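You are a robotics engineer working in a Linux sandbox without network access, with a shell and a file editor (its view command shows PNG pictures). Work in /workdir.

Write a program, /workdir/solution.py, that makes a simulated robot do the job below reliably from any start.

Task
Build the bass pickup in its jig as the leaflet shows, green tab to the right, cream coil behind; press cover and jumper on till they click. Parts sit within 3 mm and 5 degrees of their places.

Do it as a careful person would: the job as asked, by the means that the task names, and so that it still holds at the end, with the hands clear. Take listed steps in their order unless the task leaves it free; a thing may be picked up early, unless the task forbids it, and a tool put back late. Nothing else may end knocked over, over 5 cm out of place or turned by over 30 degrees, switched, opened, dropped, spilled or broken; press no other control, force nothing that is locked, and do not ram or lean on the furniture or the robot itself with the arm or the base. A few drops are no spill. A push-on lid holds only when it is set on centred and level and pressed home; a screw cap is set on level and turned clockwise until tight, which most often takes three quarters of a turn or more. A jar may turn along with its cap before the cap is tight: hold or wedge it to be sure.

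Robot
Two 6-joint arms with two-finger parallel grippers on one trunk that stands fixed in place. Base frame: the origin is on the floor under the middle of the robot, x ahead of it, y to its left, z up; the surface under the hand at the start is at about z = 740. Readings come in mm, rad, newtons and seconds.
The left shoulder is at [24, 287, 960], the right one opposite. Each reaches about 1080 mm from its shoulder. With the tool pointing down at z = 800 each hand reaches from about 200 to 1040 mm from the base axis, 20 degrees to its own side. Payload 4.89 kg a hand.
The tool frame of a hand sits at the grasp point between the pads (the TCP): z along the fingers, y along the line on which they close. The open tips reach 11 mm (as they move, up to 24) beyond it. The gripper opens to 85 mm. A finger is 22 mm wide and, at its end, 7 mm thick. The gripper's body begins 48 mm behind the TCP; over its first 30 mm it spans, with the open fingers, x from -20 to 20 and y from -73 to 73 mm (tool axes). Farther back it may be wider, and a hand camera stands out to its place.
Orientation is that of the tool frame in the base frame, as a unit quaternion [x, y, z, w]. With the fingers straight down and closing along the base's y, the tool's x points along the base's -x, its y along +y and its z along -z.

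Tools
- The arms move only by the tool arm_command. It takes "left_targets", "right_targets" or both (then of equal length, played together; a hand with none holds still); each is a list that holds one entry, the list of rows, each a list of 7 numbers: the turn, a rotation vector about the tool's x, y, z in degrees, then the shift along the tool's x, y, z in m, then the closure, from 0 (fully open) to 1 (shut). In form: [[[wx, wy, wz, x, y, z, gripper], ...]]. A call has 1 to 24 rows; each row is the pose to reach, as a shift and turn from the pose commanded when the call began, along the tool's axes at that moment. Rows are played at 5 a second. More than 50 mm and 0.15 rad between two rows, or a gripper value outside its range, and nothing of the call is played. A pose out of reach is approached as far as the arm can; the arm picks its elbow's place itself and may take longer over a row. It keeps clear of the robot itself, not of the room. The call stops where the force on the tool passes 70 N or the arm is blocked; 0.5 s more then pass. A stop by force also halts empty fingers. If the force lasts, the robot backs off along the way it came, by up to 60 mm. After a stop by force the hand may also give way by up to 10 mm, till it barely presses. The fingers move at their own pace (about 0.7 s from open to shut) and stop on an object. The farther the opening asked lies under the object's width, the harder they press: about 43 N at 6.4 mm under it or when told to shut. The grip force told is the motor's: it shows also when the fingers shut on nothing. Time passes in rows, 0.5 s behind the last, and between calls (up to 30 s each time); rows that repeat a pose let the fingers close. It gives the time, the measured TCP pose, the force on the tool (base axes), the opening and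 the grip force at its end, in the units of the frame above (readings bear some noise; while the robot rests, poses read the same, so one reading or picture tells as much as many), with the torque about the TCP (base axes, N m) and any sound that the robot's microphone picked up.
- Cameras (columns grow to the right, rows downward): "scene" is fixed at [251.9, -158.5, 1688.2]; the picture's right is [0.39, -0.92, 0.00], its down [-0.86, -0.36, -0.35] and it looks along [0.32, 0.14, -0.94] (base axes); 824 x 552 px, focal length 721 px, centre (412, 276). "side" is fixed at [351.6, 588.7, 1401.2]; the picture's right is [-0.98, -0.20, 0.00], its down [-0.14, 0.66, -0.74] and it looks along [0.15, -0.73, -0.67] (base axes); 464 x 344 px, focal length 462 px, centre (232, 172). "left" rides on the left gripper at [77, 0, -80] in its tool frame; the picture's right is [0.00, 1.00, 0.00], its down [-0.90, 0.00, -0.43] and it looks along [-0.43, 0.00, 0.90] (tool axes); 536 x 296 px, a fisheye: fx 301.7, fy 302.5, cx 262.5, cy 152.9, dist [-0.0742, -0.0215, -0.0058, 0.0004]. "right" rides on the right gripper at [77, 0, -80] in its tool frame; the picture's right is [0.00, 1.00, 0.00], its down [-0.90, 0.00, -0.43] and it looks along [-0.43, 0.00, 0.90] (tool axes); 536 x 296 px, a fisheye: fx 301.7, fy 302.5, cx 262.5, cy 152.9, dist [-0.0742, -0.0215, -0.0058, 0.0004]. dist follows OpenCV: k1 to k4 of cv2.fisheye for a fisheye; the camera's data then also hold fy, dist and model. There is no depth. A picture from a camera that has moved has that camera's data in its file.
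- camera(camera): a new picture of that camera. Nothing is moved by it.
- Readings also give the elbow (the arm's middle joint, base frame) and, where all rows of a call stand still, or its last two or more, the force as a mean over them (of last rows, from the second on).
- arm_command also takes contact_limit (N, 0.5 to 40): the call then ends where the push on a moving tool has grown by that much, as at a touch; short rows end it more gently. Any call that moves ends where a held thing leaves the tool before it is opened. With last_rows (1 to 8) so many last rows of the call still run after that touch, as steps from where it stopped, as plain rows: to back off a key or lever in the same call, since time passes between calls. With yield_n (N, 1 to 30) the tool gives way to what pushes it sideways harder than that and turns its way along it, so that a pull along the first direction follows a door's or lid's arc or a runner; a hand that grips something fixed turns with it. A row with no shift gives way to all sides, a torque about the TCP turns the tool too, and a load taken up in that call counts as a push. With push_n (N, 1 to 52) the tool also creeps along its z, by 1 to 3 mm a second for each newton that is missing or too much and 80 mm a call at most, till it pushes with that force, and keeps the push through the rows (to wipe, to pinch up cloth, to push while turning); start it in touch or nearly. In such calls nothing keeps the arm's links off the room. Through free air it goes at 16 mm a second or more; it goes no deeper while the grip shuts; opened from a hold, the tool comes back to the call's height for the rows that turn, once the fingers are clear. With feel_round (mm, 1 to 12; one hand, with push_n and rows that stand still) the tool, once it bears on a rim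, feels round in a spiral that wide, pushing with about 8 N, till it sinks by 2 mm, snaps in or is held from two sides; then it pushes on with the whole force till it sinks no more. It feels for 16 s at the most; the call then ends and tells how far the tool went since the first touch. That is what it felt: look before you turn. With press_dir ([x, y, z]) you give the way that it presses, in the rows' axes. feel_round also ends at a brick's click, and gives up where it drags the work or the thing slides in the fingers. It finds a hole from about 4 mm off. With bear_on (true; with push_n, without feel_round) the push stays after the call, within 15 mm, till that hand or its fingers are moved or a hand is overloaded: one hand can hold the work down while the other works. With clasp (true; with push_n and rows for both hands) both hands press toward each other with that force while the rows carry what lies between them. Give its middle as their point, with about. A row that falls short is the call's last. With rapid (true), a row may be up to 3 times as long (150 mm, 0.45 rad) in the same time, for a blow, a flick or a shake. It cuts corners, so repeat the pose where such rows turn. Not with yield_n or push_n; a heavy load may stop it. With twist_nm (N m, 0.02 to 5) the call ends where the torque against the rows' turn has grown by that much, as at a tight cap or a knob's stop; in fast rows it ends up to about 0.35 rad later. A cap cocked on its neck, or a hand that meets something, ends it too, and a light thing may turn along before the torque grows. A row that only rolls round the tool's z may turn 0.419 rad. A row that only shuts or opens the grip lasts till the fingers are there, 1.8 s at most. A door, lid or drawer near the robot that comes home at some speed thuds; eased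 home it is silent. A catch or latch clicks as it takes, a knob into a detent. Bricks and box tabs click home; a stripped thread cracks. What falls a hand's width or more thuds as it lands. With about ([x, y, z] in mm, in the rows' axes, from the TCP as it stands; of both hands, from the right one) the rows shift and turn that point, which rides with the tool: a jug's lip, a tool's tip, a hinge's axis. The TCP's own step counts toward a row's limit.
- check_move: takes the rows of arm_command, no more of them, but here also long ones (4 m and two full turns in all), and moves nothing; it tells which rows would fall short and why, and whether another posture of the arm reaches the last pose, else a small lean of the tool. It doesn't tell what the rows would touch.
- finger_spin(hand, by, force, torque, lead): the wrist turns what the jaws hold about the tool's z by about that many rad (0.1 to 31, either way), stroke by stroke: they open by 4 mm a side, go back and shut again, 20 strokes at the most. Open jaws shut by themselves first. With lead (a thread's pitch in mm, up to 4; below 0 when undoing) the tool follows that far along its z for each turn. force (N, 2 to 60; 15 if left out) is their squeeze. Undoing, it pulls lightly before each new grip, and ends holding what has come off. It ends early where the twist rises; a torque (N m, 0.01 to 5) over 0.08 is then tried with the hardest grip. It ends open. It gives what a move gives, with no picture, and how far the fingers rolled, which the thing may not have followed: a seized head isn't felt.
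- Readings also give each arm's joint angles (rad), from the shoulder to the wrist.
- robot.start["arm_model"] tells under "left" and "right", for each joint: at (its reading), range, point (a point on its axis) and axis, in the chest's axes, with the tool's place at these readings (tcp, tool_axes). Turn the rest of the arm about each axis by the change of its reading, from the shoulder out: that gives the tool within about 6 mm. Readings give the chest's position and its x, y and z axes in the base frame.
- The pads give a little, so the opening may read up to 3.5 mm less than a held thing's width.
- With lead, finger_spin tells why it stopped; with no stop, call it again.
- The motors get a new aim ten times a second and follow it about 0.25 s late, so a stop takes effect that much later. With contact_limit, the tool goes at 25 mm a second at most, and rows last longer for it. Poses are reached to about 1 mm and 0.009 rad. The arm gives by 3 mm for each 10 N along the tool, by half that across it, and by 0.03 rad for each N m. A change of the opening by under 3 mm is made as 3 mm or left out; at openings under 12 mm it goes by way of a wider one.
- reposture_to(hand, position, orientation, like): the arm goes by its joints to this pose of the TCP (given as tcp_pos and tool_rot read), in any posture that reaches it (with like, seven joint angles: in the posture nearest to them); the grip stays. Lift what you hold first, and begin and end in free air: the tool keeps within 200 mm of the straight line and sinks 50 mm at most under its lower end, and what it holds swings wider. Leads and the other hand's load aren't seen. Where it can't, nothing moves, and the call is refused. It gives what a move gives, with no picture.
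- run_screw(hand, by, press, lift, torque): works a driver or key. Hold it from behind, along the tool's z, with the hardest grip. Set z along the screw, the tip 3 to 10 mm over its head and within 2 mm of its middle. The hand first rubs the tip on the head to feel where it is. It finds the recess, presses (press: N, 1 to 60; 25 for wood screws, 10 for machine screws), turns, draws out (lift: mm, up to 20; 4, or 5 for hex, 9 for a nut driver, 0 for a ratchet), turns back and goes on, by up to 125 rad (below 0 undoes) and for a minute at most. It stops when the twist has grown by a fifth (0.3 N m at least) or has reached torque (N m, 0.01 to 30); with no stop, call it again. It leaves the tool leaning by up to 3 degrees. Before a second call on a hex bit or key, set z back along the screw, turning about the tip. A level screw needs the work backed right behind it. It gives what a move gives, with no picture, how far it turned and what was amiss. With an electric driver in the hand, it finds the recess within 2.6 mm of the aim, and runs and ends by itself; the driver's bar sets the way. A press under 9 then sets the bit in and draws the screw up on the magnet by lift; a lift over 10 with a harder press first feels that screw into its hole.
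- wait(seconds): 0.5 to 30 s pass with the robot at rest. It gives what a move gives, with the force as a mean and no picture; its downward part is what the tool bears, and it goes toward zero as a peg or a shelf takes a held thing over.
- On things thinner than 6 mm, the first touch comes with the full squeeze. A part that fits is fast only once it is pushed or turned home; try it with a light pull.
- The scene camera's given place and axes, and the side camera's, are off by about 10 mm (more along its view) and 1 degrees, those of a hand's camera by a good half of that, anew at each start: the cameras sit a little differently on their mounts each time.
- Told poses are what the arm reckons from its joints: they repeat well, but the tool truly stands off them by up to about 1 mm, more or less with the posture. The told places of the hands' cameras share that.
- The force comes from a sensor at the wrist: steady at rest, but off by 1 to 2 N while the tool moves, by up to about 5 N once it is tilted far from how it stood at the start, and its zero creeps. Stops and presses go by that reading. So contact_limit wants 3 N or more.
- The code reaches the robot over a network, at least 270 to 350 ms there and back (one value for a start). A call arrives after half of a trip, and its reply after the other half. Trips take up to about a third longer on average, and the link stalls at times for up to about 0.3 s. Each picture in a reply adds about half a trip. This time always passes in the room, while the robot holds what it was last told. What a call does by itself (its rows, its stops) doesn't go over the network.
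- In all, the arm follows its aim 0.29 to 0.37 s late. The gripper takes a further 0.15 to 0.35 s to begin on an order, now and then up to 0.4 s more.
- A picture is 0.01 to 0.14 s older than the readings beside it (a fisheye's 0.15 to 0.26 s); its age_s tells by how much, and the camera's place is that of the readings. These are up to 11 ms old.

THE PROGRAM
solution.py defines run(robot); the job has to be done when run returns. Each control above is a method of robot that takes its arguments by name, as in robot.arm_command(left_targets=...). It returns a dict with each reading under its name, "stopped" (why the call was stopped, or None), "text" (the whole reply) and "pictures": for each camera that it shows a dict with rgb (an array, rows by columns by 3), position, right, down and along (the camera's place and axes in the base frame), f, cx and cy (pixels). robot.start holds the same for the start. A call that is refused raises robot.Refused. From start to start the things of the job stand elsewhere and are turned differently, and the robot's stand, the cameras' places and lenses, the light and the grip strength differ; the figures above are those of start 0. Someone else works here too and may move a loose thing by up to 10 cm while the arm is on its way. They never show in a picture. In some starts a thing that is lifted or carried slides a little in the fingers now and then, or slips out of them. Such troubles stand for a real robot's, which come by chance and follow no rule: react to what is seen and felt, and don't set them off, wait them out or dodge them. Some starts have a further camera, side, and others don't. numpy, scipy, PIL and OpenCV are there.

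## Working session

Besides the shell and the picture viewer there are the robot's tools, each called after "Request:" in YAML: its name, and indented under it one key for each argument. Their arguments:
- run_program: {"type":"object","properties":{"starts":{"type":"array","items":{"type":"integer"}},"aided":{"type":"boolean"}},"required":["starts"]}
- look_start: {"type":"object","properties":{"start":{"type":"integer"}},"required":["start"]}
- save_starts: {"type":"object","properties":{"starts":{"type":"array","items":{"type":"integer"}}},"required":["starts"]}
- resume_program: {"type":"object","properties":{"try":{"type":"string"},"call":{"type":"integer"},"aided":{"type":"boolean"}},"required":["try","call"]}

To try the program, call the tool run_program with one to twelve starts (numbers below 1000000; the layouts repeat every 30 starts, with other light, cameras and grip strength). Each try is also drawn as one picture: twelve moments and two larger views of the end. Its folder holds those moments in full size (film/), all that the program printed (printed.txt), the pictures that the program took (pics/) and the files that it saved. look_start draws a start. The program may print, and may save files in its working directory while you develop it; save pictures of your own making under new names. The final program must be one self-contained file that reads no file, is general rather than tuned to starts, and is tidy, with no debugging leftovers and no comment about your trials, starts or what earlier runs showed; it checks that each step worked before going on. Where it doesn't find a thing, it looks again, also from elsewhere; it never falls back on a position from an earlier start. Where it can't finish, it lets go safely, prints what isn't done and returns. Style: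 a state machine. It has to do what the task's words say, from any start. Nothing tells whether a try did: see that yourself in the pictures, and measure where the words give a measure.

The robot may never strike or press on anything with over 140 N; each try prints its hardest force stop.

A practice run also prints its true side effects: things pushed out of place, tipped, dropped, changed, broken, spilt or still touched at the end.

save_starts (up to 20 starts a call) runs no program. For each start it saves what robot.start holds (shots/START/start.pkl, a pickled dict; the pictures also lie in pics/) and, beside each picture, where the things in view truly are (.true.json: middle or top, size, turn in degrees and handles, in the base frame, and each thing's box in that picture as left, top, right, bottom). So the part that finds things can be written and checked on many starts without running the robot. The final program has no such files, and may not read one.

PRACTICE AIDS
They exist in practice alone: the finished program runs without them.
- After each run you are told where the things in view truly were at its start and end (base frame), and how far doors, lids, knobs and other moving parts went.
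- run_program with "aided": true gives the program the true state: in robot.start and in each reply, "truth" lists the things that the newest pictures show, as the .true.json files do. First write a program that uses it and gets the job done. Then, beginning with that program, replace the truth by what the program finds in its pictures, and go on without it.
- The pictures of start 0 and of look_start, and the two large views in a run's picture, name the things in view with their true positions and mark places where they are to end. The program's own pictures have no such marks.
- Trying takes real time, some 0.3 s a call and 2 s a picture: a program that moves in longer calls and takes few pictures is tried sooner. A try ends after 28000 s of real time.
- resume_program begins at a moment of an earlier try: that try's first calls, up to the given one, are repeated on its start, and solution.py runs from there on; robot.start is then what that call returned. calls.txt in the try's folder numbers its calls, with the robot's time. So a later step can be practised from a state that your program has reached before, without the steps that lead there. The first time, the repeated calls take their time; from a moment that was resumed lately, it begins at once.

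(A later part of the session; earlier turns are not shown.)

View /workdir/v/a.png

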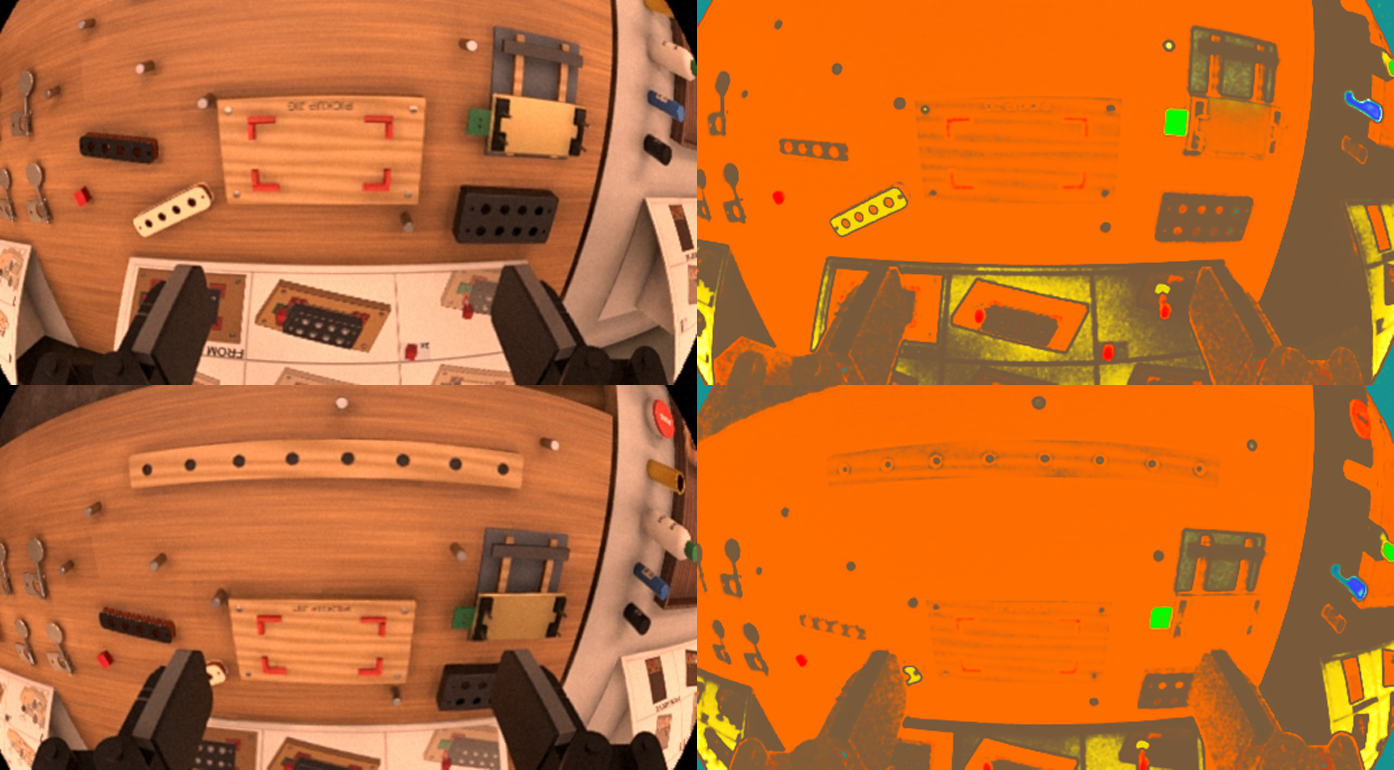

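```bash
cd /workdir; wc -l src/*.py dev.py; cat src/00_head.py src/10_geometry.py src/20_models.py
```

```text
   25 src/00_head.py
  157 src/10_geometry.py
   47 src/20_models.py
  197 src/30_vision.py
  144 src/40_hand.py
   46 src/50_jig.py
  127 src/60_kinds.py
  134 src/70_search.py
  496 src/80_job.py
  112 dev.py
 1485 total
import contextlib
import copy
import itertools
import re
from dataclasses import dataclass

import cv2
import numpy as np
from scipy.optimize import least_squares
from scipy.spatial import ConvexHull
from scipy.spatial.transform import Rotation

CORNERS = ((1, 1), (-1, 1), (-1, -1), (1, -1))
ANY, WOOD, RED, GREEN, BRASS, BLACK, GREY, STEEL, CREAM, COPPER, SLATE, WHITE, HOLE, HIDDEN = range(14)




class Setback(Exception):
    """A step has not worked as it should."""


def require(condition, trouble):
    if not condition:
        raise Setback(trouble)
# ---------------------------------------------------------------- geometry

def rot(axis, degrees):
    return Rotation.from_euler(axis, degrees, degrees=True).as_matrix()


def frame(position=(0, 0, 0), axes=np.eye(3)):
    pose = np.eye(4)
    pose[:3, :3], pose[:3, 3] = axes, position
    return pose


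def shift(x=0.0, y=0.0, z=0.0):
    return frame((x, y, z))


def turn(axis, degrees):
    return frame(axes=rot(axis, degrees))


def nudge(step):
    """The pose of six numbers: a shift in mm and a rotation vector in degrees."""
    return frame(step[:3], cv2.Rodrigues(np.radians(np.array(step[3:6], float)))[0])


def inverse(pose):
    return frame(-pose[:3, 3] @ pose[:3, :3], pose[:3, :3].T)


def apply(pose, points):
    return np.asarray(points, float) @ pose[:3, :3].T + pose[:3, 3]


def unit(vectors):
    return vectors / (np.linalg.norm(vectors, axis=-1, keepdims=True) + 1e-12)


def heading(pose):
    return np.degrees(np.arctan2(pose[1, 0], pose[0, 0]))


def tilt(pose):
    return np.degrees(np.arccos(np.clip(pose[2, 2], -1, 1)))


def wrap(degrees):
    return (degrees + 180) % 360 - 180


def raised(pose, height):
    return shift(z=height) @ pose


def difference(a, b):
    """Pose b seen from pose a, as the six numbers that nudge takes."""
    step = inverse(a) @ b
    return np.r_[step[:3, 3], Rotation.from_matrix(step[:3, :3]).as_rotvec(degrees=True)]


def distance(a, b):
    return np.linalg.norm(a[:3, 3] - b[:3, 3])


def angle(a, b):
    return np.linalg.norm(difference(a, b)[3:])


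class Solid:
    """A convex solid of one colour between two rings of corners."""

    def __init__(self, lower, upper, colour):
        lower, upper = np.array(lower, float), np.array(upper, float)
        self.rings, self.colour = (lower, upper), colour
        corners = np.vstack([lower, upper])
        self.planes = np.unique(np.round(ConvexHull(corners).equations, 4), axis=0)
        self.middle = corners.mean(0)
        self.radius = np.linalg.norm(corners - self.middle, axis=1).max()
        starts = np.vstack([lower, upper, lower])
        ends = np.vstack([np.roll(lower, 1, 0), np.roll(upper, 1, 0), upper])
        points, tangents = [], []
        for a, b in zip(starts, ends):
            length = np.linalg.norm(b - a)
            if length > 0.4:
                count = max(1, round(length / 1.2))
                points.append(a + np.outer((np.arange(count) + 0.5) / count, b - a))
                tangents.append(np.tile((b - a) / length, (count, 1)))
        self.points, self.tangents = np.vstack(points), np.vstack(tangents)

    def moved(self, pose, colour=None):
        other = copy.copy(self)
        normals = self.planes[:, :3] @ pose[:3, :3].T
        other.planes = np.c_[normals, self.planes[:, 3] - normals @ pose[:3, 3]]
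        other.rings = tuple(apply(pose, ring) for ring in self.rings)
        other.middle, other.points = apply(pose, self.middle), apply(pose, self.points)
        other.tangents = self.tangents @ pose[:3, :3].T
        other.colour = colour or self.colour
        return other

    def clearance(self, points):
        """How far points lie outside the solid, at least; below zero inside it."""
        return (points @ self.planes[:, :3].T + self.planes[:, 3]).max(-1)


def prism(outline, low, high, colour):
    outline = np.array(outline, float)
    return Solid(*(np.c_[outline, np.full(len(outline), z)] for z in (low, high)), colour)


def rectangle(xs, ys):
    return [(xs[0], ys[0]), (xs[1], ys[0]), (xs[1], ys[1]), (xs[0], ys[1])]


def box(xs, ys, zs, colour):
    return prism(rectangle(xs, ys), *zs, colour)


def rounded(half_x, half_y, radius):
    arcs = [(sx, sy, np.radians(90 * k + a)) for k, (sx, sy) in enumerate(CORNERS) for a in (0, 30, 60, 90)]
    return [(sx * (half_x - radius) + radius * np.cos(a), sy * (half_y - radius) + radius * np.sin(a))
            for sx, sy, a in arcs]


def cylinder(x, y, diameter, low, high, colour):
    count = 24 if diameter > 5 else 12
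    around = np.arange(count) * 2 * np.pi / count
    radius = diameter / (1 + np.cos(np.pi / count))
    return prism(np.c_[x + radius * np.cos(around), y + radius * np.sin(around)], low, high, colour)


def moved(solids, pose, colour=None):
    return [solid.moved(pose, colour) for solid in solids]


def gap(solids, others, enough):
    """The least distance between two sets of solids, up to enough; below zero where they overlap."""
    least = enough
    for a, b in itertools.product(solids, others):
        if max(a.clearance(b.middle) - b.radius, b.clearance(a.middle) - a.radius) < least:
            least = min(least, a.clearance(b.points[::2]).min(), b.clearance(a.points[::2]).min())
    return least


def cast(solids, origin, rays):
    """Range and colour of the first solid along each unit ray."""
    ranges, colours = np.full(len(rays), np.inf), np.zeros(len(rays), int)
    for solid in solids:
        to_middle = solid.middle - origin
        near = np.flatnonzero(to_middle @ to_middle - (rays @ to_middle) ** 2 < solid.radius ** 2)
        slope = rays[near] @ solid.planes[:, :3].T + 1e-12
        crossing = -(solid.planes[:, :3] @ origin + solid.planes[:, 3]) / slope
        enter = np.where(slope < 0, crossing, -np.inf).max(1)
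        leave = np.where(slope > 0, crossing, np.inf).min(1)
        hit = (enter < leave) & (enter > 0) & (enter < ranges[near])
        ranges[near[hit]], colours[near[hit]] = enter[hit], solid.colour
    return ranges, colours


# ---------------------------------------------------------------- the kit
# Each part has its origin under its middle, x along its length and z up. The jig's origin lies on
# its board between the corner stops, with x toward the green tab (right) and y toward the back.

BOARD_HEIGHT = 14.2
PIN_X, ROW_Y = 41.5, 11.0
POLE_XS = (-28.5, -9.5, 9.5, 28.5)
PLATE_TOP, COIL_SEAT, COIL_HEIGHT, POLE_LENGTH = 3.0, 8.0, 12.0, 22.0


def corner_stop(sx, sy):
    def leg(foot, top):
        return Solid(*([(sx * x, sy * y, z) for x, y in rectangle(*extent)]
                       for extent, z in ((foot, 0.8), (top, 5.5))), RED)
    return [leg(((34, 56), (25.3, 31)), ((34, 56), (26.7, 31))),
            leg(((50.3, 56), (13, 27)), ((51.7, 56), (13, 27)))]


def holes(rows, height, pole_size, pin_size):
    sizes = [(x, pole_size) for x in POLE_XS] + [(x, pin_size) for x in (-PIN_X, PIN_X)]
    return [cylinder(x, y, size, height - 0.1, height + 0.03, HOLE) for x, size in sizes for y in rows]


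def coil(colour):
    return ([prism(rounded(46, 10.5, 6), z, z + 1.5, colour) for z in (0, 10.5)]
            + [prism(rounded(44.5, 9.7, 6), 1.5, 10.5, COPPER)] + holes([0], COIL_HEIGHT, 9.7, 3.6))


JIG = ([solid for corner in CORNERS for solid in corner_stop(*corner)]
       + [cylinder(72 * sx, 36 * sy, 6.2, 0.6, 1.1, STEEL) for sx, sy in CORNERS])
BOARD = [box((-82, 82), (-46.5, 46.5), (-BOARD_HEIGHT, 0), WOOD)]
PLATE = ([box((-49.6, 49.6), (-24.5, 24.5), (0, PLATE_TOP), BRASS), box((49.6, 70), (-11, 11), (1.2, 2.8), GREEN)]
         + [box((36 * sx, 47.5 * sx), (6.5 * sy, 22.3 * sy), (PLATE_TOP, COIL_SEAT), BLACK) for sx, sy in CORNERS]
         + [box((42.5 * sx, 47.5 * sx), (-7, 7), (PLATE_TOP, COIL_SEAT), BLACK) for sx in (-1, 1)]
         + [cylinder(PIN_X * sx, ROW_Y * sy, 3, COIL_SEAT, 25, HIDDEN) for sx, sy in CORNERS])
MAGNET = [box((-42, 42), (-6, 6), (0, 5), GREY)]
POLE = [cylinder(0, 0, 9, 0, POLE_LENGTH - 0.6, HIDDEN), cylinder(0, 0, 8.4, POLE_LENGTH - 0.6, POLE_LENGTH, STEEL)]
COVER = [prism(rounded(50, 25, 3), 0, 20, BLACK)] + holes((-ROW_Y, ROW_Y), 20, 10.4, 4)
# The jumper measures 12 by 15 by 16; its rounded edges make its outline a little smaller.
JUMPER = [box((-5.9, 5.9), (-7.4, 7.4), (0, 15.65), RED)]
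LYING_JUMPER = [box((-7.9, 7.9), (-7.4, 7.4), (0, 11.65), RED)]
# Only the upper band of a lying pole looks like steel; its flanks mirror the bench.
LYING_POLE = [box((-11, 11), (-3.2, 3.2), (6.8, 7.8), STEEL)]
RACK = [box((-166, 166), (-15.5, 15.5), (0, 11), WOOD)]
TRAY = [box((-47, 47), (-56, 56), (0, 4), SLATE)] + [box((x - 4, x + 4), (-54, 54), (4, 11), WOOD) for x in (-24, 24)]
LEAFLET = [Solid(*([(x, y, z) for x, y in rectangle((-214, 214), ys)] for ys, z in (((-4, 200), 0), ((130, 145), 270))),
                 WHITE)]
```

```bash
cd /workdir; cat src/30_vision.py src/40_hand.py src/50_jig.py
```

```text
# ---------------------------------------------------------------- pictures

# Middle and spread of each colour as log brightness, log red/green and log green/blue.
PALETTE = {
    WOOD: ((4.75, 0.26, 0.34), (0.45, 0.055, 0.065)),
    RED: ((4.35, 0.92, 0.07), (0.50, 0.22, 0.14)),
    GREEN: ((4.45, -0.40, 0.28), (0.40, 0.16, 0.11)),
    BRASS: ((5.10, 0.12, 0.40), (0.35, 0.035, 0.07)),
    BLACK: ((3.85, 0.05, 0.03), (0.42, 0.05, 0.06)),
    STEEL: ((4.85, 0.035, 0.025), (0.25, 0.05, 0.06)),
    WHITE: ((5.35, 0.02, 0.03), (0.22, 0.05, 0.06)),
    CREAM: ((5.27, 0.07, 0.18), (0.16, 0.035, 0.05)),
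    COPPER: ((3.90, 0.75, 0.70), (0.40, 0.20, 0.24)),
    SLATE: ((4.52, -0.045, -0.045), (0.33, 0.035, 0.045)),
}
# The other colours that a surface takes on in glare or shade, and how much they count.
LOOKS = {
    BLACK: {STEEL: 0.5},
    GREY: {BLACK: 1.0, STEEL: 1.0},
    STEEL: {WHITE: 1.0, BLACK: 0.5},
    WHITE: {STEEL: 1.0, CREAM: 1.0},
    CREAM: {WHITE: 1.0},
    BRASS: {CREAM: 1.0, WHITE: 1.0},
}


def tones(rgb):
    logs = np.log(rgb + 12.0)
    return np.stack([logs.mean(-1), logs[..., 0] - logs[..., 1], logs[..., 1] - logs[..., 2]], -1)


class View:
    """One picture of a hand camera, with the camera's place."""

    def __init__(self, picture, mount=np.zeros(6)):
        u, _, vt = np.linalg.svd(np.array([picture[name] for name in ("right", "down", "along")]).T)
        self.told = frame(picture["position"], u @ vt)
        self.remount(mount)
        self.focal = np.array([picture["f"], picture["fy"]])
        self.centre = np.array([picture["cx"], picture["cy"]])
        self.distortion = np.r_[picture["dist"][::-1], 1.0]
        self.rgb = cv2.GaussianBlur(picture["rgb"].astype(np.float32), (0, 0), 0.7)
        self.size = np.array(self.rgb.shape[1::-1])
        self.tones = tones(self.rgb)
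        self.tones -= self._wood_tone() - np.float32(PALETTE[WOOD][0])
        self.colours = self._classify()
        self.tool, self.fingers = None, []

    def remount(self, mount):
        self.pose = self.told @ nudge(mount)
        self.origin = self.pose[:3, 3]
        return self

    def _wood_tone(self):
        """The bench's tone in this picture, which tells the exposure and the colour cast."""
        samples, middle = self.tones[::4, ::4].reshape(-1, 3), np.float32(PALETTE[WOOD][0])
        for reach in (0.17, 0.12, 0.08, 0.06):
            wooden = (np.linalg.norm(samples[:, 1:] - middle[1:], axis=1) < reach) & (samples[:, 0] > 4)
            if wooden.sum() > 200:
                middle = np.median(samples[wooden], axis=0)
        return middle

    def _classify(self):
        shares = np.zeros(self.rgb.shape[:2] + (HIDDEN + 1,), np.float32)
        for colour, (middle, spread) in PALETTE.items():
            miss = (((self.tones - np.float32(middle)) / np.float32(spread)) ** 2).sum(-1)
            shares[..., colour] = (1 + miss / 8) ** -5.5 / np.prod(spread)
        mixing = np.eye(HIDDEN + 1, dtype=np.float32)
        for colour, looks in LOOKS.items():
            mixing[list(looks), colour] = list(looks.values())
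        return shares / shares.sum(-1, keepdims=True) @ mixing

    def project(self, points):
        local = (points - self.origin) @ self.pose[:3, :3]
        aside = np.hypot(local[..., 0], local[..., 1]) + 1e-9
        off_axis = np.arctan2(aside, local[..., 2])
        scale = off_axis * np.polyval(self.distortion, np.minimum(off_axis, 1.2) ** 2) / aside
        return local[..., :2] * scale[..., None] * self.focal + self.centre

    def rays(self, pixels):
        flat = (np.asarray(pixels, float) - self.centre) / self.focal
        radius = off_axis = np.linalg.norm(flat, axis=-1, keepdims=True)
        for _ in range(10):
            off_axis = radius / np.polyval(self.distortion, np.minimum(off_axis, 1.2) ** 2)
        return np.concatenate([unit(flat) * np.sin(off_axis), np.cos(off_axis)], -1) @ self.pose[:3, :3].T

    def on_level(self, pixels, height):
        rays = self.rays(pixels)
        return self.origin + rays * (height - self.origin[2]) / np.minimum(rays[..., 2:], -0.05)

    def shows(self, pixels, margin=2):
        inside = ((pixels > margin) & (pixels < self.size - 1 - margin)).all(-1)
        return inside & (np.linalg.norm((pixels - self.centre) / self.focal, axis=-1) < 0.87)

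    def blobs(self, share, smallest):
        """Middle pixel and area of each patch in which the share is above a half."""
        count, _, stats, middles = cv2.connectedComponentsWithStats((share > 0.5).astype(np.uint8))
        return [(middles[k], stats[k, 4]) for k in range(1, count) if stats[k, 4] >= smallest]


def sample(image, pixels):
    pixels = pixels.astype(np.float32)
    return cv2.remap(image, pixels[..., 0], pixels[..., 1], cv2.INTER_CUBIC, borderMode=cv2.BORDER_REPLICATE)


class Edges:
    """The colour edges that a model should show in a view, and the picture's edges near each."""

    def __init__(self, view, model, pose, reach, others=()):
        self.view = view
        solids = moved(model, pose)
        self._predict(solids, solids + view.fingers + list(others))
        self.points = apply(inverse(pose), self.points)
        self.offsets, self.strengths = np.zeros((2, len(self.points), 3))
        if len(self.points):
            self._search(reach)

    def _predict(self, solids, scene):
        view = self.view
        points = np.vstack([solid.points for solid in solids if solid.colour != HIDDEN])
        tangents = np.vstack([solid.tangents for solid in solids if solid.colour != HIDDEN])
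        sight = points - view.origin
        ranges = np.linalg.norm(sight, axis=1)
        across = np.cross(unit(sight), tangents)
        keep = view.shows(view.project(points), 4) & (np.linalg.norm(across, axis=1) > 0.3)
        keep[keep] = cast(scene, view.origin, unit(sight[keep]))[0] > ranges[keep] - 0.6
        points, sight, across, tangents = points[keep], sight[keep], unit(across[keep]), tangents[keep]
        sides = [cast(scene, view.origin, unit(sight + k * across))[1] for k in (-0.1, 0.1, -0.8, 0.8)]
        keep = (sides[0] != sides[1]) & (np.array(sides) != HIDDEN).all(0)
        keep &= ((sides[0] == sides[2]) | (sides[2] != sides[1])) & ((sides[1] == sides[3]) | (sides[3] != sides[0]))
        self.points, self.before, self.after = points[keep], sides[0][keep], sides[1][keep]
        self.pixels = view.project(self.points)
        self.normals = unit(view.project(self.points + 0.1 * tangents[keep]) - self.pixels)[:, ::-1] * (1, -1)
        sense = ((view.project(self.points + 0.1 * across[keep]) - self.pixels) * self.normals).sum(1)
        self.normals *= np.sign(sense)[:, None]

    def _search(self, reach):
        view, rows = self.view, np.arange(len(self.points))[:, None]
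        steps = np.arange(-reach - 2, reach + 2.1, 0.5)
        lines = self.pixels[:, None] + self.normals[:, None] * steps[:, None]
        rgb = sample(view.rgb, lines)
        change = rgb[:, 5:-3] - rgb[:, 3:-5]
        slope = np.hypot(change.mean(-1), 2.5 * change.std(-1))
        level = (rgb[:, 8:] + rgb[:, :-8]).mean(-1) / 2 + 30
        nearest = np.clip(np.round(lines), 0, view.size - 1).astype(int)
        shares = [view.colours[nearest[..., 1], nearest[..., 0], side[:, None]] for side in (self.before, self.after)]
        lead = shares[0] - shares[1]
        darker = 3 * (rgb[:, :-8] - rgb[:, 8:]).mean(-1) / level
        darker *= ((self.after == HOLE) * 1.0 - (self.before == HOLE))[:, None]
        belief = np.clip(1.5 * np.maximum(lead[:, :-8] - lead[:, 8:], darker), 0, 1)
        score = belief * np.clip(slope / level / 0.08, 0, 1) * view.shows(lines[:, 4:-4])
        left, middle, right = slope[:, :-2], slope[:, 1:-1], slope[:, 2:]
        score = score[:, 1:-1] * ((middle > left) & (middle >= right))
        places = steps[5:-5] + 0.25 * (right - left) / np.maximum(2 * middle - left - right, 1e-6)
        best = np.argsort(-score, axis=1)[:, :3]
        self.strengths = score[rows, best]
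        self.offsets = np.where(self.strengths > 0, places[rows, best], 0)

    def displacement(self, pose):
        return ((self.view.project(apply(pose, self.points)) - self.pixels) * self.normals).sum(1)


def align(edges, displacements, spreads, start, reach):
    """The numbers, near zero within their spreads, that best lay the predicted edges on the seen ones.

    Also gives how well each edge point is matched, from 0 to 1.
    """
    offsets, strengths = (np.vstack([getattr(e, name) for e in edges]) for name in ("offsets", "strengths"))
    rows, numbers, prior = np.arange(len(offsets)), np.array(start, float), np.diag(np.asarray(spreads, float) ** -2)
    now = displacements(numbers)
    slopes = np.stack([(displacements(numbers + step) - now) / 0.01 for step in 0.01 * np.eye(len(numbers))], 1)
    for width in np.geomspace(max(reach / 2, 1), 0.8, 12):
        misses = offsets - (now + slopes @ (numbers - start))[:, None]
        weights = strengths / (1 + (misses / width) ** 2) ** 2
        best = weights.argmax(1)
        weighted = slopes.T * weights[rows, best] / width ** 2
        numbers += np.linalg.solve(weighted @ slopes + prior, weighted @ misses[rows, best] - prior @ numbers)
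    return numbers, (strengths * np.exp(-(misses / 1.5) ** 2)).max(1)


def fit(model, guess, views, spreads, reach=8, others=()):
    """The model's pose that best explains the views, and the share of its edges that is seen there.

    spreads tell how far it may be from the guess along and about its own axes (mm, degrees).
    """
    numbers, match = np.zeros(6), 0.0
    for span in (reach, min(reach, 5), 3):
        pose = guess @ nudge(numbers)
        edges = [Edges(view, model, pose, span, others) for view in views]
        if sum(len(e.points) for e in edges) < 4:
            return guess, 0.0
        numbers, matched = align(
            edges, lambda n: np.concatenate([e.displacement(guess @ nudge(n)) for e in edges]), spreads, numbers, span)
        match = matched.mean()
    return guess @ nudge(numbers), match




# ---------------------------------------------------------------- the hands

FULL_OPENING, FINGER_HALF_WIDTH = 85.0, 11.0
FINGERS_DOWN = np.diag([-1.0, 1.0, -1.0])
CAMERA_PLACE, CAMERA_SIGHT = np.array([77.0, 0.0, -80.0]), unit(np.array([-0.43, 0.0, 0.9]))
HAND_BODY = [box((-38, 38), (-45, 45), (-142, -78), HIDDEN), cylinder(0, 0, 110, -300, -142, HIDDEN),
             box((38, 104), (-22, 22), (-128, -70), HIDDEN)]


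def tip_length(opening):
    """How far the finger tips reach beyond the TCP."""
    return np.interp(opening, (0, 12, 21, 34.5, 51, 68.4, 85), (23.8, 24.2, 24.0, 23.2, 20.8, 16.8, 11.0))


def fingers(opening):
    """The fingers in the tool frame."""
    tip, inner = tip_length(opening), opening / 2
    return [box((-half, half), (s * (inner + near), s * (inner + far)), (tip - top, tip - foot), HIDDEN)
            for s in (-1, 1) for half, near, far, foot, top in
            ((FINGER_HALF_WIDTH, 0, 7.3, 0, 38), (8, 7, 16, 10, 42), (19, 0, 31, 42, 102))]


def pinch(opening, x, height, yaw=0.0, lean=0.0):
    """The tool pose that has the middle of the finger tips at that place.

    At yaw 0 the fingers close along y and the camera is toward -x; a lean above 0 lifts the camera.
    """
    axes = rot("z", yaw) @ rot("y", lean) @ FINGERS_DOWN
    return frame(np.array([x, 0, height]) - axes[:, 2] * tip_length(opening), axes)


def viewpoint(target, span, yaw=0.0, lean=0.0):
    """The tool pose from which the camera looks at the target over that span; straight down at lean 25."""
    axes = rot("z", yaw) @ rot("y", lean) @ FINGERS_DOWN
    return frame(target - axes @ (CAMERA_PLACE + span * CAMERA_SIGHT), axes)


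def between(a, b, share):
    return a @ nudge(difference(a, b) * share)


class Hand:
    """One arm with its gripper and camera. Poses are kept in the base frame."""

    def __init__(self, robot, side):
        self.robot, self.side = robot, side
        self.sign = 1 if side == "left" else -1
        self.mount, self.jig = np.zeros(6), None
        self.closure, self.clicked = 0.0, False
        self._read(robot.start)
        self.aim = self.pose
        self.told_cameras = [difference(self.pose, View(robot.start["pictures"][side]).told)]
        arm = robot.start["arm_model"][side]
        chest = frame(robot.start["chest position"], np.transpose(robot.start["chest axes"]))
        self.shoulder = apply(chest, arm["point"][0])
        self.wrist_offset = np.subtract(arm["tcp"], arm["point"][0]) @ arm["axis"][1]
        self.rest = frame(self.shoulder + (320, 80 * self.sign, 60), FINGERS_DOWN)

    def _read(self, reply):
        def reading(name):
            return np.array(reply[f"{self.side}_{name}"], float)
        self.reply = reply
        self.pose = frame(reading("tcp_pos"), Rotation.from_quat(reading("tool_rot")).as_matrix())
        self.force, self.opening = reading("ft_force"), float(reading("gripper_width"))

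    def _play(self, poses, **options):
        """Plays one row for each pose; tells whether the call ran to its end."""
        steps = [difference(self.aim, pose) for pose in poses]
        rows = [[float(value) for value in (*step[3:], *step[:3] / 1000, self.closure)] for step in steps]
        self._read(self.robot.arm_command(**{self.side + "_targets": [rows]}, **options))
        slack = 1.0 + 0.3 * np.linalg.norm(self.force)
        followed = distance(poses[-1], self.pose) < slack and angle(poses[-1], self.pose) < slack
        self.aim = between(poses[-1], self.pose, 0.4) if followed and not self.reply["stopped"] else self.pose
        self.clicked |= bool(re.search(r"^heard:.*(snap|click)", self.reply["text"], re.MULTILINE))
        return not self.reply["stopped"]

    def go(self, *goals, pace=40.0, hold=0, **options):
        """Moves in straight lines through the goals; tells whether nothing stopped it."""
        poses, last = [], self.aim
        for goal in goals:
            count = int(np.ceil(max(distance(last, goal) / pace, angle(last, goal) / 8) - 0.001))
            poses += [between(last, goal, (k + 1) / count) for k in range(count)]
            last = goal
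        poses += [last] * hold
        return all(self._play(poses[k:k + 24], **options) for k in range(0, len(poses), 24))

    def reach(self, *goals, **options):
        """Moves through free air to the last goal."""
        arrived = self.go(*goals, hold=1, **options)
        require(arrived and distance(self.pose, goals[-1]) < 6 and angle(self.pose, goals[-1]) < 4,
                f"the {self.side} hand did not get where it was sent ({self.reply['stopped'] or 'out of reach'})")

    def aim_opening(self, opening):
        """Has the fingers go to this opening during the next move."""
        self.closure = float(np.clip(1 - opening / FULL_OPENING, 0, 1))

    def set_opening(self, opening):
        self.aim_opening(opening)
        self.go(hold=5)

    def push(self, force, rows=6, **options):
        """Presses along the fingers."""
        self.go(hold=rows, push_n=force, **options)
        self.aim = self.pose

    def withdraw(self, length):
        """Backs away along the fingers, also where they rub on something as they leave."""
        goal = self.aim @ shift(z=-length)
        if not self.go(goal, pace=15):
            self.reach(goal, pace=15)

    def look(self):
        view = View(self.robot.camera(camera=self.side)["pictures"][self.side], self.mount)
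        self.told_cameras.append(difference(self.pose, view.told))
        view.tool = view.told @ inverse(nudge(np.median(self.told_cameras, axis=0)))
        view.fingers = moved(fingers(self.opening), view.tool)
        return view

    def bearing(self, position):
        """The heading of the arm's plane with the tool at that position."""
        x, y = position[:2] - self.shoulder[:2]
        return np.degrees(np.arctan2(y, x) - np.arcsin(np.clip(self.wrist_offset / np.hypot(x, y), -1, 1)))

    def roll(self, pose):
        """How far the wrist is rolled from the middle of its range."""
        return wrap(np.degrees(np.arctan2(-pose[0, 1], pose[1, 1])) - self.bearing(pose[:3, 3]))

    def can_reach(self, pose):
        return abs(self.roll(pose)) < 160 and 300 < np.linalg.norm(pose[:2, 3] - self.shoulder[:2]) < 880

    def travel(self, goal, height, farthest, lean):
        """Goes up, across at that height at least and down; it crosses and turns no farther ahead than that."""
        height = max(height, self.aim[2, 3], goal[2, 3])
        above = [raised(pose, height - pose[2, 3]) for pose in (self.aim, goal)]
        if angle(*above) < 25 and distance(*above) < 90:
            self.reach(*above, goal)
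            return
        start, end = (shift(x=min(0, farthest - pose[0, 3])) @ pose for pose in above)
        middle = (start[:3, 3] + end[:3, 3]) / 2
        yaw = self.bearing(middle) + (self.roll(start) + self.roll(end)) / 2
        midway = frame(middle, rot("z", yaw) @ rot("y", lean) @ FINGERS_DOWN)
        self.reach(above[0], start, midway, end, above[1], goal)
# ---------------------------------------------------------------- finding the jig

STOP_MIDDLES = np.array([(48.0 * sx, 25.0 * sy, 3.0) for sx, sy in CORNERS])


def spot_jig(view, height):
    """The jig's rough pose and the pixels of its four red corner stops, if the view shows them."""
    pixels = np.array([pixel for pixel, _ in view.blobs(view.colours[..., RED], 25)]).reshape(-1, 2)
    spots = view.on_level(pixels, height + 3)[:, :2] @ (1, 1j)
    pattern = STOP_MIDDLES[:, :2] @ (1, 1j)
    best, least = None, 4.0
    for a, b in itertools.permutations(spots, 2):
        middle, twist = (a + b) / 2, (a - b) / (pattern[0] - pattern[2])
        gaps = np.abs(middle + twist * pattern[:, None] - spots)
        if 0.8 < abs(twist) < 1.25 and -twist.imag > abs(twist.real) and gaps.min(1).max() < least:
            least = gaps.min(1).max()
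            best = frame((middle.real, middle.imag, height), rot("z", np.angle(twist, deg=True))), pixels[gaps.argmin(1)]
    return best


def calibrate(views, height, height_spread):
    """The camera's offset on its mount and the jig's pose, from views of the empty jig."""
    spotted = [(view, found) for view in views if (found := spot_jig(view, height))]
    require(len(spotted) >= 5, "the jig's corner stops are not all in view")
    guess = spotted[0][1][0]
    spreads = np.array([50, 50, height_spread, 0.03, 0.03, 10, 20, 20, 30, 2, 2, 2])

    def misses(numbers):
        stops = apply(guess @ nudge(numbers), STOP_MIDDLES)
        return np.r_[np.ravel([view.remount(numbers[6:]).project(stops) - pixels for view, (_, pixels) in spotted]),
                     numbers / spreads]

    numbers = least_squares(misses, np.zeros(12), loss="soft_l1").x
    for reach in (5, 3, 3):
        edges = [Edges(view.remount(numbers[6:]), JIG, guess @ nudge(numbers), reach) for view in views]

        def displacements(trial):
            for e in edges:
                e.view.remount(trial[6:])
            return np.concatenate([e.displacement(guess @ nudge(trial)) for e in edges])

        numbers, matched = align(edges, displacements, spreads, numbers, reach)
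    require(matched.mean() > 0.5, "the views of the jig do not agree")
    return numbers[6:], guess @ nudge(numbers)
```

```bash
cd /workdir; cat src/60_kinds.py src/70_search.py
```

```text
# ---------------------------------------------------------------- the things to find and the steps

@dataclass
class Mark:
    """A patch of one colour as seen from above, weighed by itself and against the band around it."""
    colour: int
    half_size: tuple
    middle: tuple = (0, 0)
    radius: float = 0.0
    weight: float = 1.0
    contrast: float = 1.0


@dataclass(eq=False)
class Grip:
    """The width between the pads and the tool's pose on the part."""
    width: float
    tool: np.ndarray
    fits: bool = True       # whether the part can be fitted with it, or only be moved to a better place

    def spare(self, lean):
        """The same grip with the hand leaning; the finger tips' lower corner keeps its height."""
        to_tips = shift(z=tip_length(self.width))
        tips = raised(self.tool @ to_tips @ turn("y", lean), FINGER_HALF_WIDTH * abs(np.sin(np.radians(lean))))
        return Grip(self.width, tips @ inverse(to_tips), False)


@dataclass(eq=False)
class Kind:
    """One kind of thing as it rests on the bench. It looks the same after a turn by its period."""
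    name: str
    model: list
    top: float
    marks: list
    grips: list = ()
    period: float = 180.0
    may_tilt: bool = False
    tipped: "Kind" = None   # what it becomes when it is tipped onto its +x end

    def ready(self):
        """The kind that it is when it stands as it is to be fitted."""
        return self.tipped.ready() if self.tipped else self

    def spare_grips(self):
        return [grip.spare(lean) for lean in (0, 15, -15, 30, -30) for grip in self.grips]


@dataclass(eq=False)
class Thing:
    kind: Kind
    pose: np.ndarray
    quality: float = 0.0

    def solids(self):
        return moved(self.kind.model, self.pose)

    def overlaps(self, other):
        """Whether the middle of either lies within the outline of the other, seen from above."""
        return any(a.kind.model[0].clearance(np.r_[difference(a.pose, b.pose)[:2], a.kind.model[0].middle[2]]) < 3
                   for a, b in ((self, other), (other, self)))


def grips(width, height, offsets, yaw=0.0):
    return [Grip(width, turn("z", yaw) @ pinch(width, offset, height)) for offset in offsets]


ALONG_A_BAR = (0, -7, 7, -14, 14, -21, 21)
ROUND = 15.0

BASE_PLATE = Kind(
    "base plate", PLATE, 5,
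    [Mark(GREEN, (10, 11), (60, 0), weight=0.4, contrast=0.15), Mark(BRASS, (34, 22), weight=0.2, contrast=0)]
    + [Mark(BLACK, (5, 21), (42 * s, 0), weight=0.2, contrast=0.1) for s in (-1, 1)],
    grips(25, 9.5, [PIN_X]) + grips(25, 9.5, [PIN_X], 180), period=360, may_tilt=True)
BAR_MAGNET = Kind("bar magnet", MAGNET, 5, [Mark(GREY, (42, 6))], grips(12, 0.5, ALONG_A_BAR))
BLACK_COIL = Kind("black coil", coil(BLACK), 12, [Mark(BLACK, (46, 10.5), radius=6)], grips(21, 4, ALONG_A_BAR))
CREAM_COIL = Kind("cream coil", coil(CREAM), 12, [Mark(CREAM, (46, 10.5), radius=6)], grips(21, 6, ALONG_A_BAR))
STANDING_POLE = Kind("pole piece", POLE, 22, [Mark(STEEL, (4.2, 4.2), radius=4.2)],
                     grips(9, 12.5, (0, -4, 4)) + grips(9, 16, (0, -4, 4)), period=ROUND)
PICKUP_COVER = Kind("cover", COVER, 20, [Mark(BLACK, (50, 25), radius=3)],
                    grips(50, 6, ALONG_A_BAR + (-30, 30)) + grips(50, 12, ALONG_A_BAR + (-30, 30)))
STANDING_JUMPER = Kind("jumper", JUMPER, 16, [], grips(15, 6, [-4]))
POLE_ON_SIDE = Kind("lying pole piece", LYING_POLE, 7, [Mark(STEEL, (11, 3))],
                    grips(9, 1, (0, -6, 6)) + grips(22, 1, (0, -5, 5), 90), tipped=STANDING_POLE)
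JUMPER_ON_SIDE = Kind("lying jumper", LYING_JUMPER, 12, [Mark(RED, (8, 7.5))],
                      grips(15, 3, (0, -4, 4, -8, 8)) + grips(16, 3, (0, -4, 4, -8, 8), 90), tipped=STANDING_JUMPER)
# A jumper on any of its four narrow faces; from above they look alike.
JUMPER_ON_EDGE = Kind("jumper on edge", JUMPER, 16, [], JUMPER_ON_SIDE.grips, tipped=JUMPER_ON_SIDE)
SOUGHT_KINDS = (BASE_PLATE, BAR_MAGNET, BLACK_COIL, CREAM_COIL, STANDING_POLE, POLE_ON_SIDE, PICKUP_COVER,
                JUMPER_ON_SIDE)

STANDING_LEAFLET = Kind(
    "leaflet", LEAFLET, 2,
    [Mark(WHITE, (208, 3), (0, 4), weight=0.35, contrast=0), Mark(WOOD, (208, 4), (0, -5), weight=0.35, contrast=0)]
    + [Mark(colour, (5, 3), (x * s, 4), weight=0.075, contrast=0)
       for colour, x in ((WHITE, 204), (WOOD, 217)) for s in (-1, 1)])
POLE_RACK = Kind("rack", RACK, 11, [Mark(WOOD, (4.5, 4.5), (x, 0), 4.5, -1 / 8, -1 / 8) for x in range(-147, 148, 42)])
PARTS_TRAY = Kind("tray", TRAY, 4, [Mark(SLATE, (46, 55), weight=2), Mark(WOOD, (46, 55), weight=-0.5, contrast=0)])


@dataclass(eq=False)
class Step:
    """One part of the leaflet. Heights count from the part's seat."""
    kind: Kind
    seat: np.ndarray
    entry: float            # where the part begins to go into or onto its guide
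    release: float          # where the fingers let go of it
    press: Grip             # where the finger tips then bear on it
    play: float = 1.3       # how far short of the release it may come to a stop
    clicks: bool = False
    guide: "Step" = None


def leaflet_steps():
    def on_top(height, opening=0, x=0):
        return Grip(opening, pinch(opening, x, height))

    coils = [Step(kind, shift(0, y, COIL_SEAT), 17, release, on_top(COIL_HEIGHT))
             for kind, y, release in ((BLACK_COIL, -ROW_Y, 0), (CREAM_COIL, ROW_Y, 7))]
    poles = [Step(STANDING_POLE, shift(x, row.seat[1, 3], PLATE_TOP), 17, 5.5, on_top(POLE_LENGTH), guide=row)
             for row in coils for x in POLE_XS]
    return [Step(BASE_PLATE, np.eye(4), 5.5, 0, on_top(PLATE_TOP), 1.8),
            Step(BAR_MAGNET, shift(z=PLATE_TOP), 5, 0, on_top(5)), *coils, *poles,
            Step(PICKUP_COVER, shift(z=PLATE_TOP), 22, 0, on_top(20, 36), 3, clicks=True),
            Step(STANDING_JUMPER, shift(60, 0, PLATE_TOP), 8, 0, on_top(16, x=-4), 3, clicks=True)]


# ---------------------------------------------------------------- searching the bench

# Heights over the bench of all that a part may rest on: the bench, the tray, its rails or the rack, the jig.
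SUPPORTS = np.array([0.0, 4.0, 11.0, BOARD_HEIGHT])
OWN_HALF_WIDTH = 308.0      # farther from the jig, the neighbours have their things
CELL = 1.5


class BenchMap:
    """The colours of the bench from above, blended from many views; sharp for all that lies at the height asked."""

    def __init__(self, views, jig, hidden=()):
        self.views, self.bench = views, jig @ shift(z=-BOARD_HEIGHT)
        self.cells = np.stack(np.meshgrid(np.arange(-330, 330, CELL), np.arange(-270, 200, CELL)), -1)
        self.weights = [self._weights(view, list(hidden)) for view in views]
        self.layers = {}
        self.area = self._bench_area()

    @staticmethod
    def _weights(view, hidden):
        """How much each pixel counts: more the more steeply it looks down, nothing where the bench is hidden."""
        pixels = np.stack(np.meshgrid(*(np.arange(1, size, 3) for size in view.size)), -1)
        rays = view.rays(pixels)
        free = np.isinf(cast(view.fingers + hidden, view.origin, rays.reshape(-1, 3))[0]).reshape(rays.shape[:2])
        free = cv2.erode((free & view.shows(pixels)).astype(np.uint8), np.ones((3, 3)))
        weights = free * np.clip(-rays[..., 2] - 0.6, 0, 1) ** 2
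        return cv2.resize(weights.astype(np.float32), tuple(map(int, view.size)))

    def _bench_area(self):
        """The cells behind the front edge of the wooden top and between its sides."""
        wood, from_first = self.layer(WOOD, 0) > 0.5, np.logical_or.accumulate
        rows, columns = wood.mean(1) > 0.5, (wood.mean(0) > 0.4) & (np.abs(self.cells[0, :, 0]) < OWN_HALF_WIDTH)
        area = np.outer(from_first(rows), from_first(columns) & from_first(columns[::-1])[::-1])
        return cv2.erode(area.astype(np.uint8), np.ones((3, 3)))

    def contains(self, thing):
        cell = (difference(self.bench, thing.pose)[:2] - self.cells[0, 0]) / CELL
        return sample(self.area, cell[None, None])[0, 0] > 0

    def layer(self, colour, height):
        if (colour, height) not in self.layers:
            coarse = self.cells[::8, ::8]
            points = apply(self.bench, np.dstack([coarse, np.full(coarse.shape[:2], height)]))
            rows, columns = np.indices(self.cells.shape[:2], np.float32) / 8
            total = np.zeros(self.cells.shape[:2] + (2,), np.float32)
            for view, weights in zip(self.views, self.weights):
                pixels = cv2.remap(view.project(points).astype(np.float32), columns, rows, cv2.INTER_LINEAR)
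                weighted = np.dstack([view.colours[..., colour] * weights, weights])
                total += cv2.remap(weighted, pixels, None, cv2.INTER_LINEAR)
            self.layers[colour, height] = total[..., 0] / (total[..., 1] + 1e-3)
        return self.layers[colour, height]

    @staticmethod
    def _templates(marks, degrees):
        span = int(max(np.hypot(*np.add(np.abs(mark.middle), mark.half_size)) for mark in marks) / CELL) + 5
        places = np.stack(np.meshgrid(*[np.arange(-span, span + 1) * CELL] * 2), -1) @ rot("z", degrees)[:2, :2]
        templates = {}
        for mark in marks:
            beyond = np.abs(places - mark.middle) - mark.half_size + mark.radius
            outside = np.linalg.norm(np.maximum(beyond, 0), axis=-1) + np.minimum(beyond.max(-1), 0) - mark.radius
            patch, band = np.clip(0.5 - outside / CELL, 0, 1), np.clip(2.2 - np.abs(outside - 4) / CELL, 0, 1)
            template = mark.weight * patch / patch.sum() - mark.contrast * band / band.sum()
            templates[mark.colour] = templates.get(mark.colour, 0) + template.astype(np.float32)
        return templates

    def sightings(self, kind, headings, supports, most, least_score):
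        """The places where the map looks most like that kind of thing, the best first."""
        scores, choices = np.zeros(self.cells.shape[:2]), np.zeros(self.cells.shape)
        for degrees in headings:
            templates = self._templates(kind.marks, degrees)
            for support in supports:
                score = self.area * sum(cv2.filter2D(self.layer(colour, support + kind.top), -1, template)
                                        for colour, template in templates.items())
                choices[score > scores] = degrees, support
                scores = np.maximum(scores, score)
        found = []
        while len(found) < most and scores.max() > least_score:
            peak = np.unravel_index(scores.argmax(), scores.shape)
            degrees, support = choices[peak]
            found.append(Thing(kind, self.bench @ shift(*self.cells[peak], support) @ turn("z", degrees), scores[peak]))
            scores[np.linalg.norm(self.cells - self.cells[peak], axis=-1) < max(12, 0.6 * kind.model[0].radius)] = 0
        return found

    def best_views(self, thing, count):
        middle = apply(thing.pose, (0, 0, thing.kind.top))
        merits = [sample(weights, np.clip(view.project(middle), 0, view.size)[None, None])[0, 0]
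                  for view, weights in zip(self.views, self.weights)]
        return [self.views[k] for k in np.argsort(merits)[::-1][:count] if merits[k] > 0.002]


def refine(thing, views, supports, reach):
    """The thing at the pose that the views show; its quality is the share of its edges that is seen."""
    kind = thing.kind
    spin = 0.01 if kind.period == ROUND else 6
    lean = 8 if kind.may_tilt else 0.02
    spreads = (4, 4, 5 if len(views) > 1 else 0.3, lean, lean, spin)
    pose, match = fit(kind.model, thing.pose, views, spreads, reach)
    if kind.may_tilt:
        pose, match = fit(kind.model, pose, views, spreads, reach)
    miss = min(np.subtract(supports, pose[2, 3]), key=abs)
    if tilt(pose) < 2.5 and abs(miss) < (2 if len(supports) > 1 else 6):
        level = frame(pose[:3, 3] + (0, 0, miss), rot("z", heading(pose)))
        pose, match = fit(kind.model, level, views, (2, 2, 0.1, 0.02, 0.02, spin), 4)
    return Thing(kind, pose, match)


def find_fixtures(views, jig):
    """The leaflet, the rack and the tray, as far as they are seen."""
    bench = BenchMap(views, jig)
    return [thing for kind in (STANDING_LEAFLET, POLE_RACK, PARTS_TRAY)
            for thing in bench.sightings(kind, np.arange(-6, 6.1, 1), [0], 1, 0.3)]


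def find_parts(views, jig, wanted, hidden, doubts):
    """The loose parts. wanted lists the kind of each; doubts tells how often a thing was sought there in vain."""
    bench = BenchMap(views, jig, hidden)
    candidates = []
    for kind in SOUGHT_KINDS:
        if kind.ready() in wanted:
            headings = [0] if kind.period == ROUND else np.arange(0, kind.period, 7.5)
            for sighting in bench.sightings(kind, headings, SUPPORTS, 6 + wanted.count(kind), 0.3):
                if seen_in := bench.best_views(sighting, 4):
                    thing = refine(sighting, seen_in, bench.bench[2, 3] + SUPPORTS, 6)
                    thing.quality *= sighting.quality
                    if thing.quality > 0.15 and bench.contains(thing):
                        candidates.append(thing)
    found, wanted = [], list(wanted)
    for thing in sorted(candidates, key=lambda c: (c.kind.ready() is STANDING_POLE, -c.quality * 0.5 ** doubts(c))):
        if thing.kind.ready() in wanted and not any(map(thing.overlaps, found)):
            found.append(thing)
            wanted.remove(thing.kind.ready())
    return found
```

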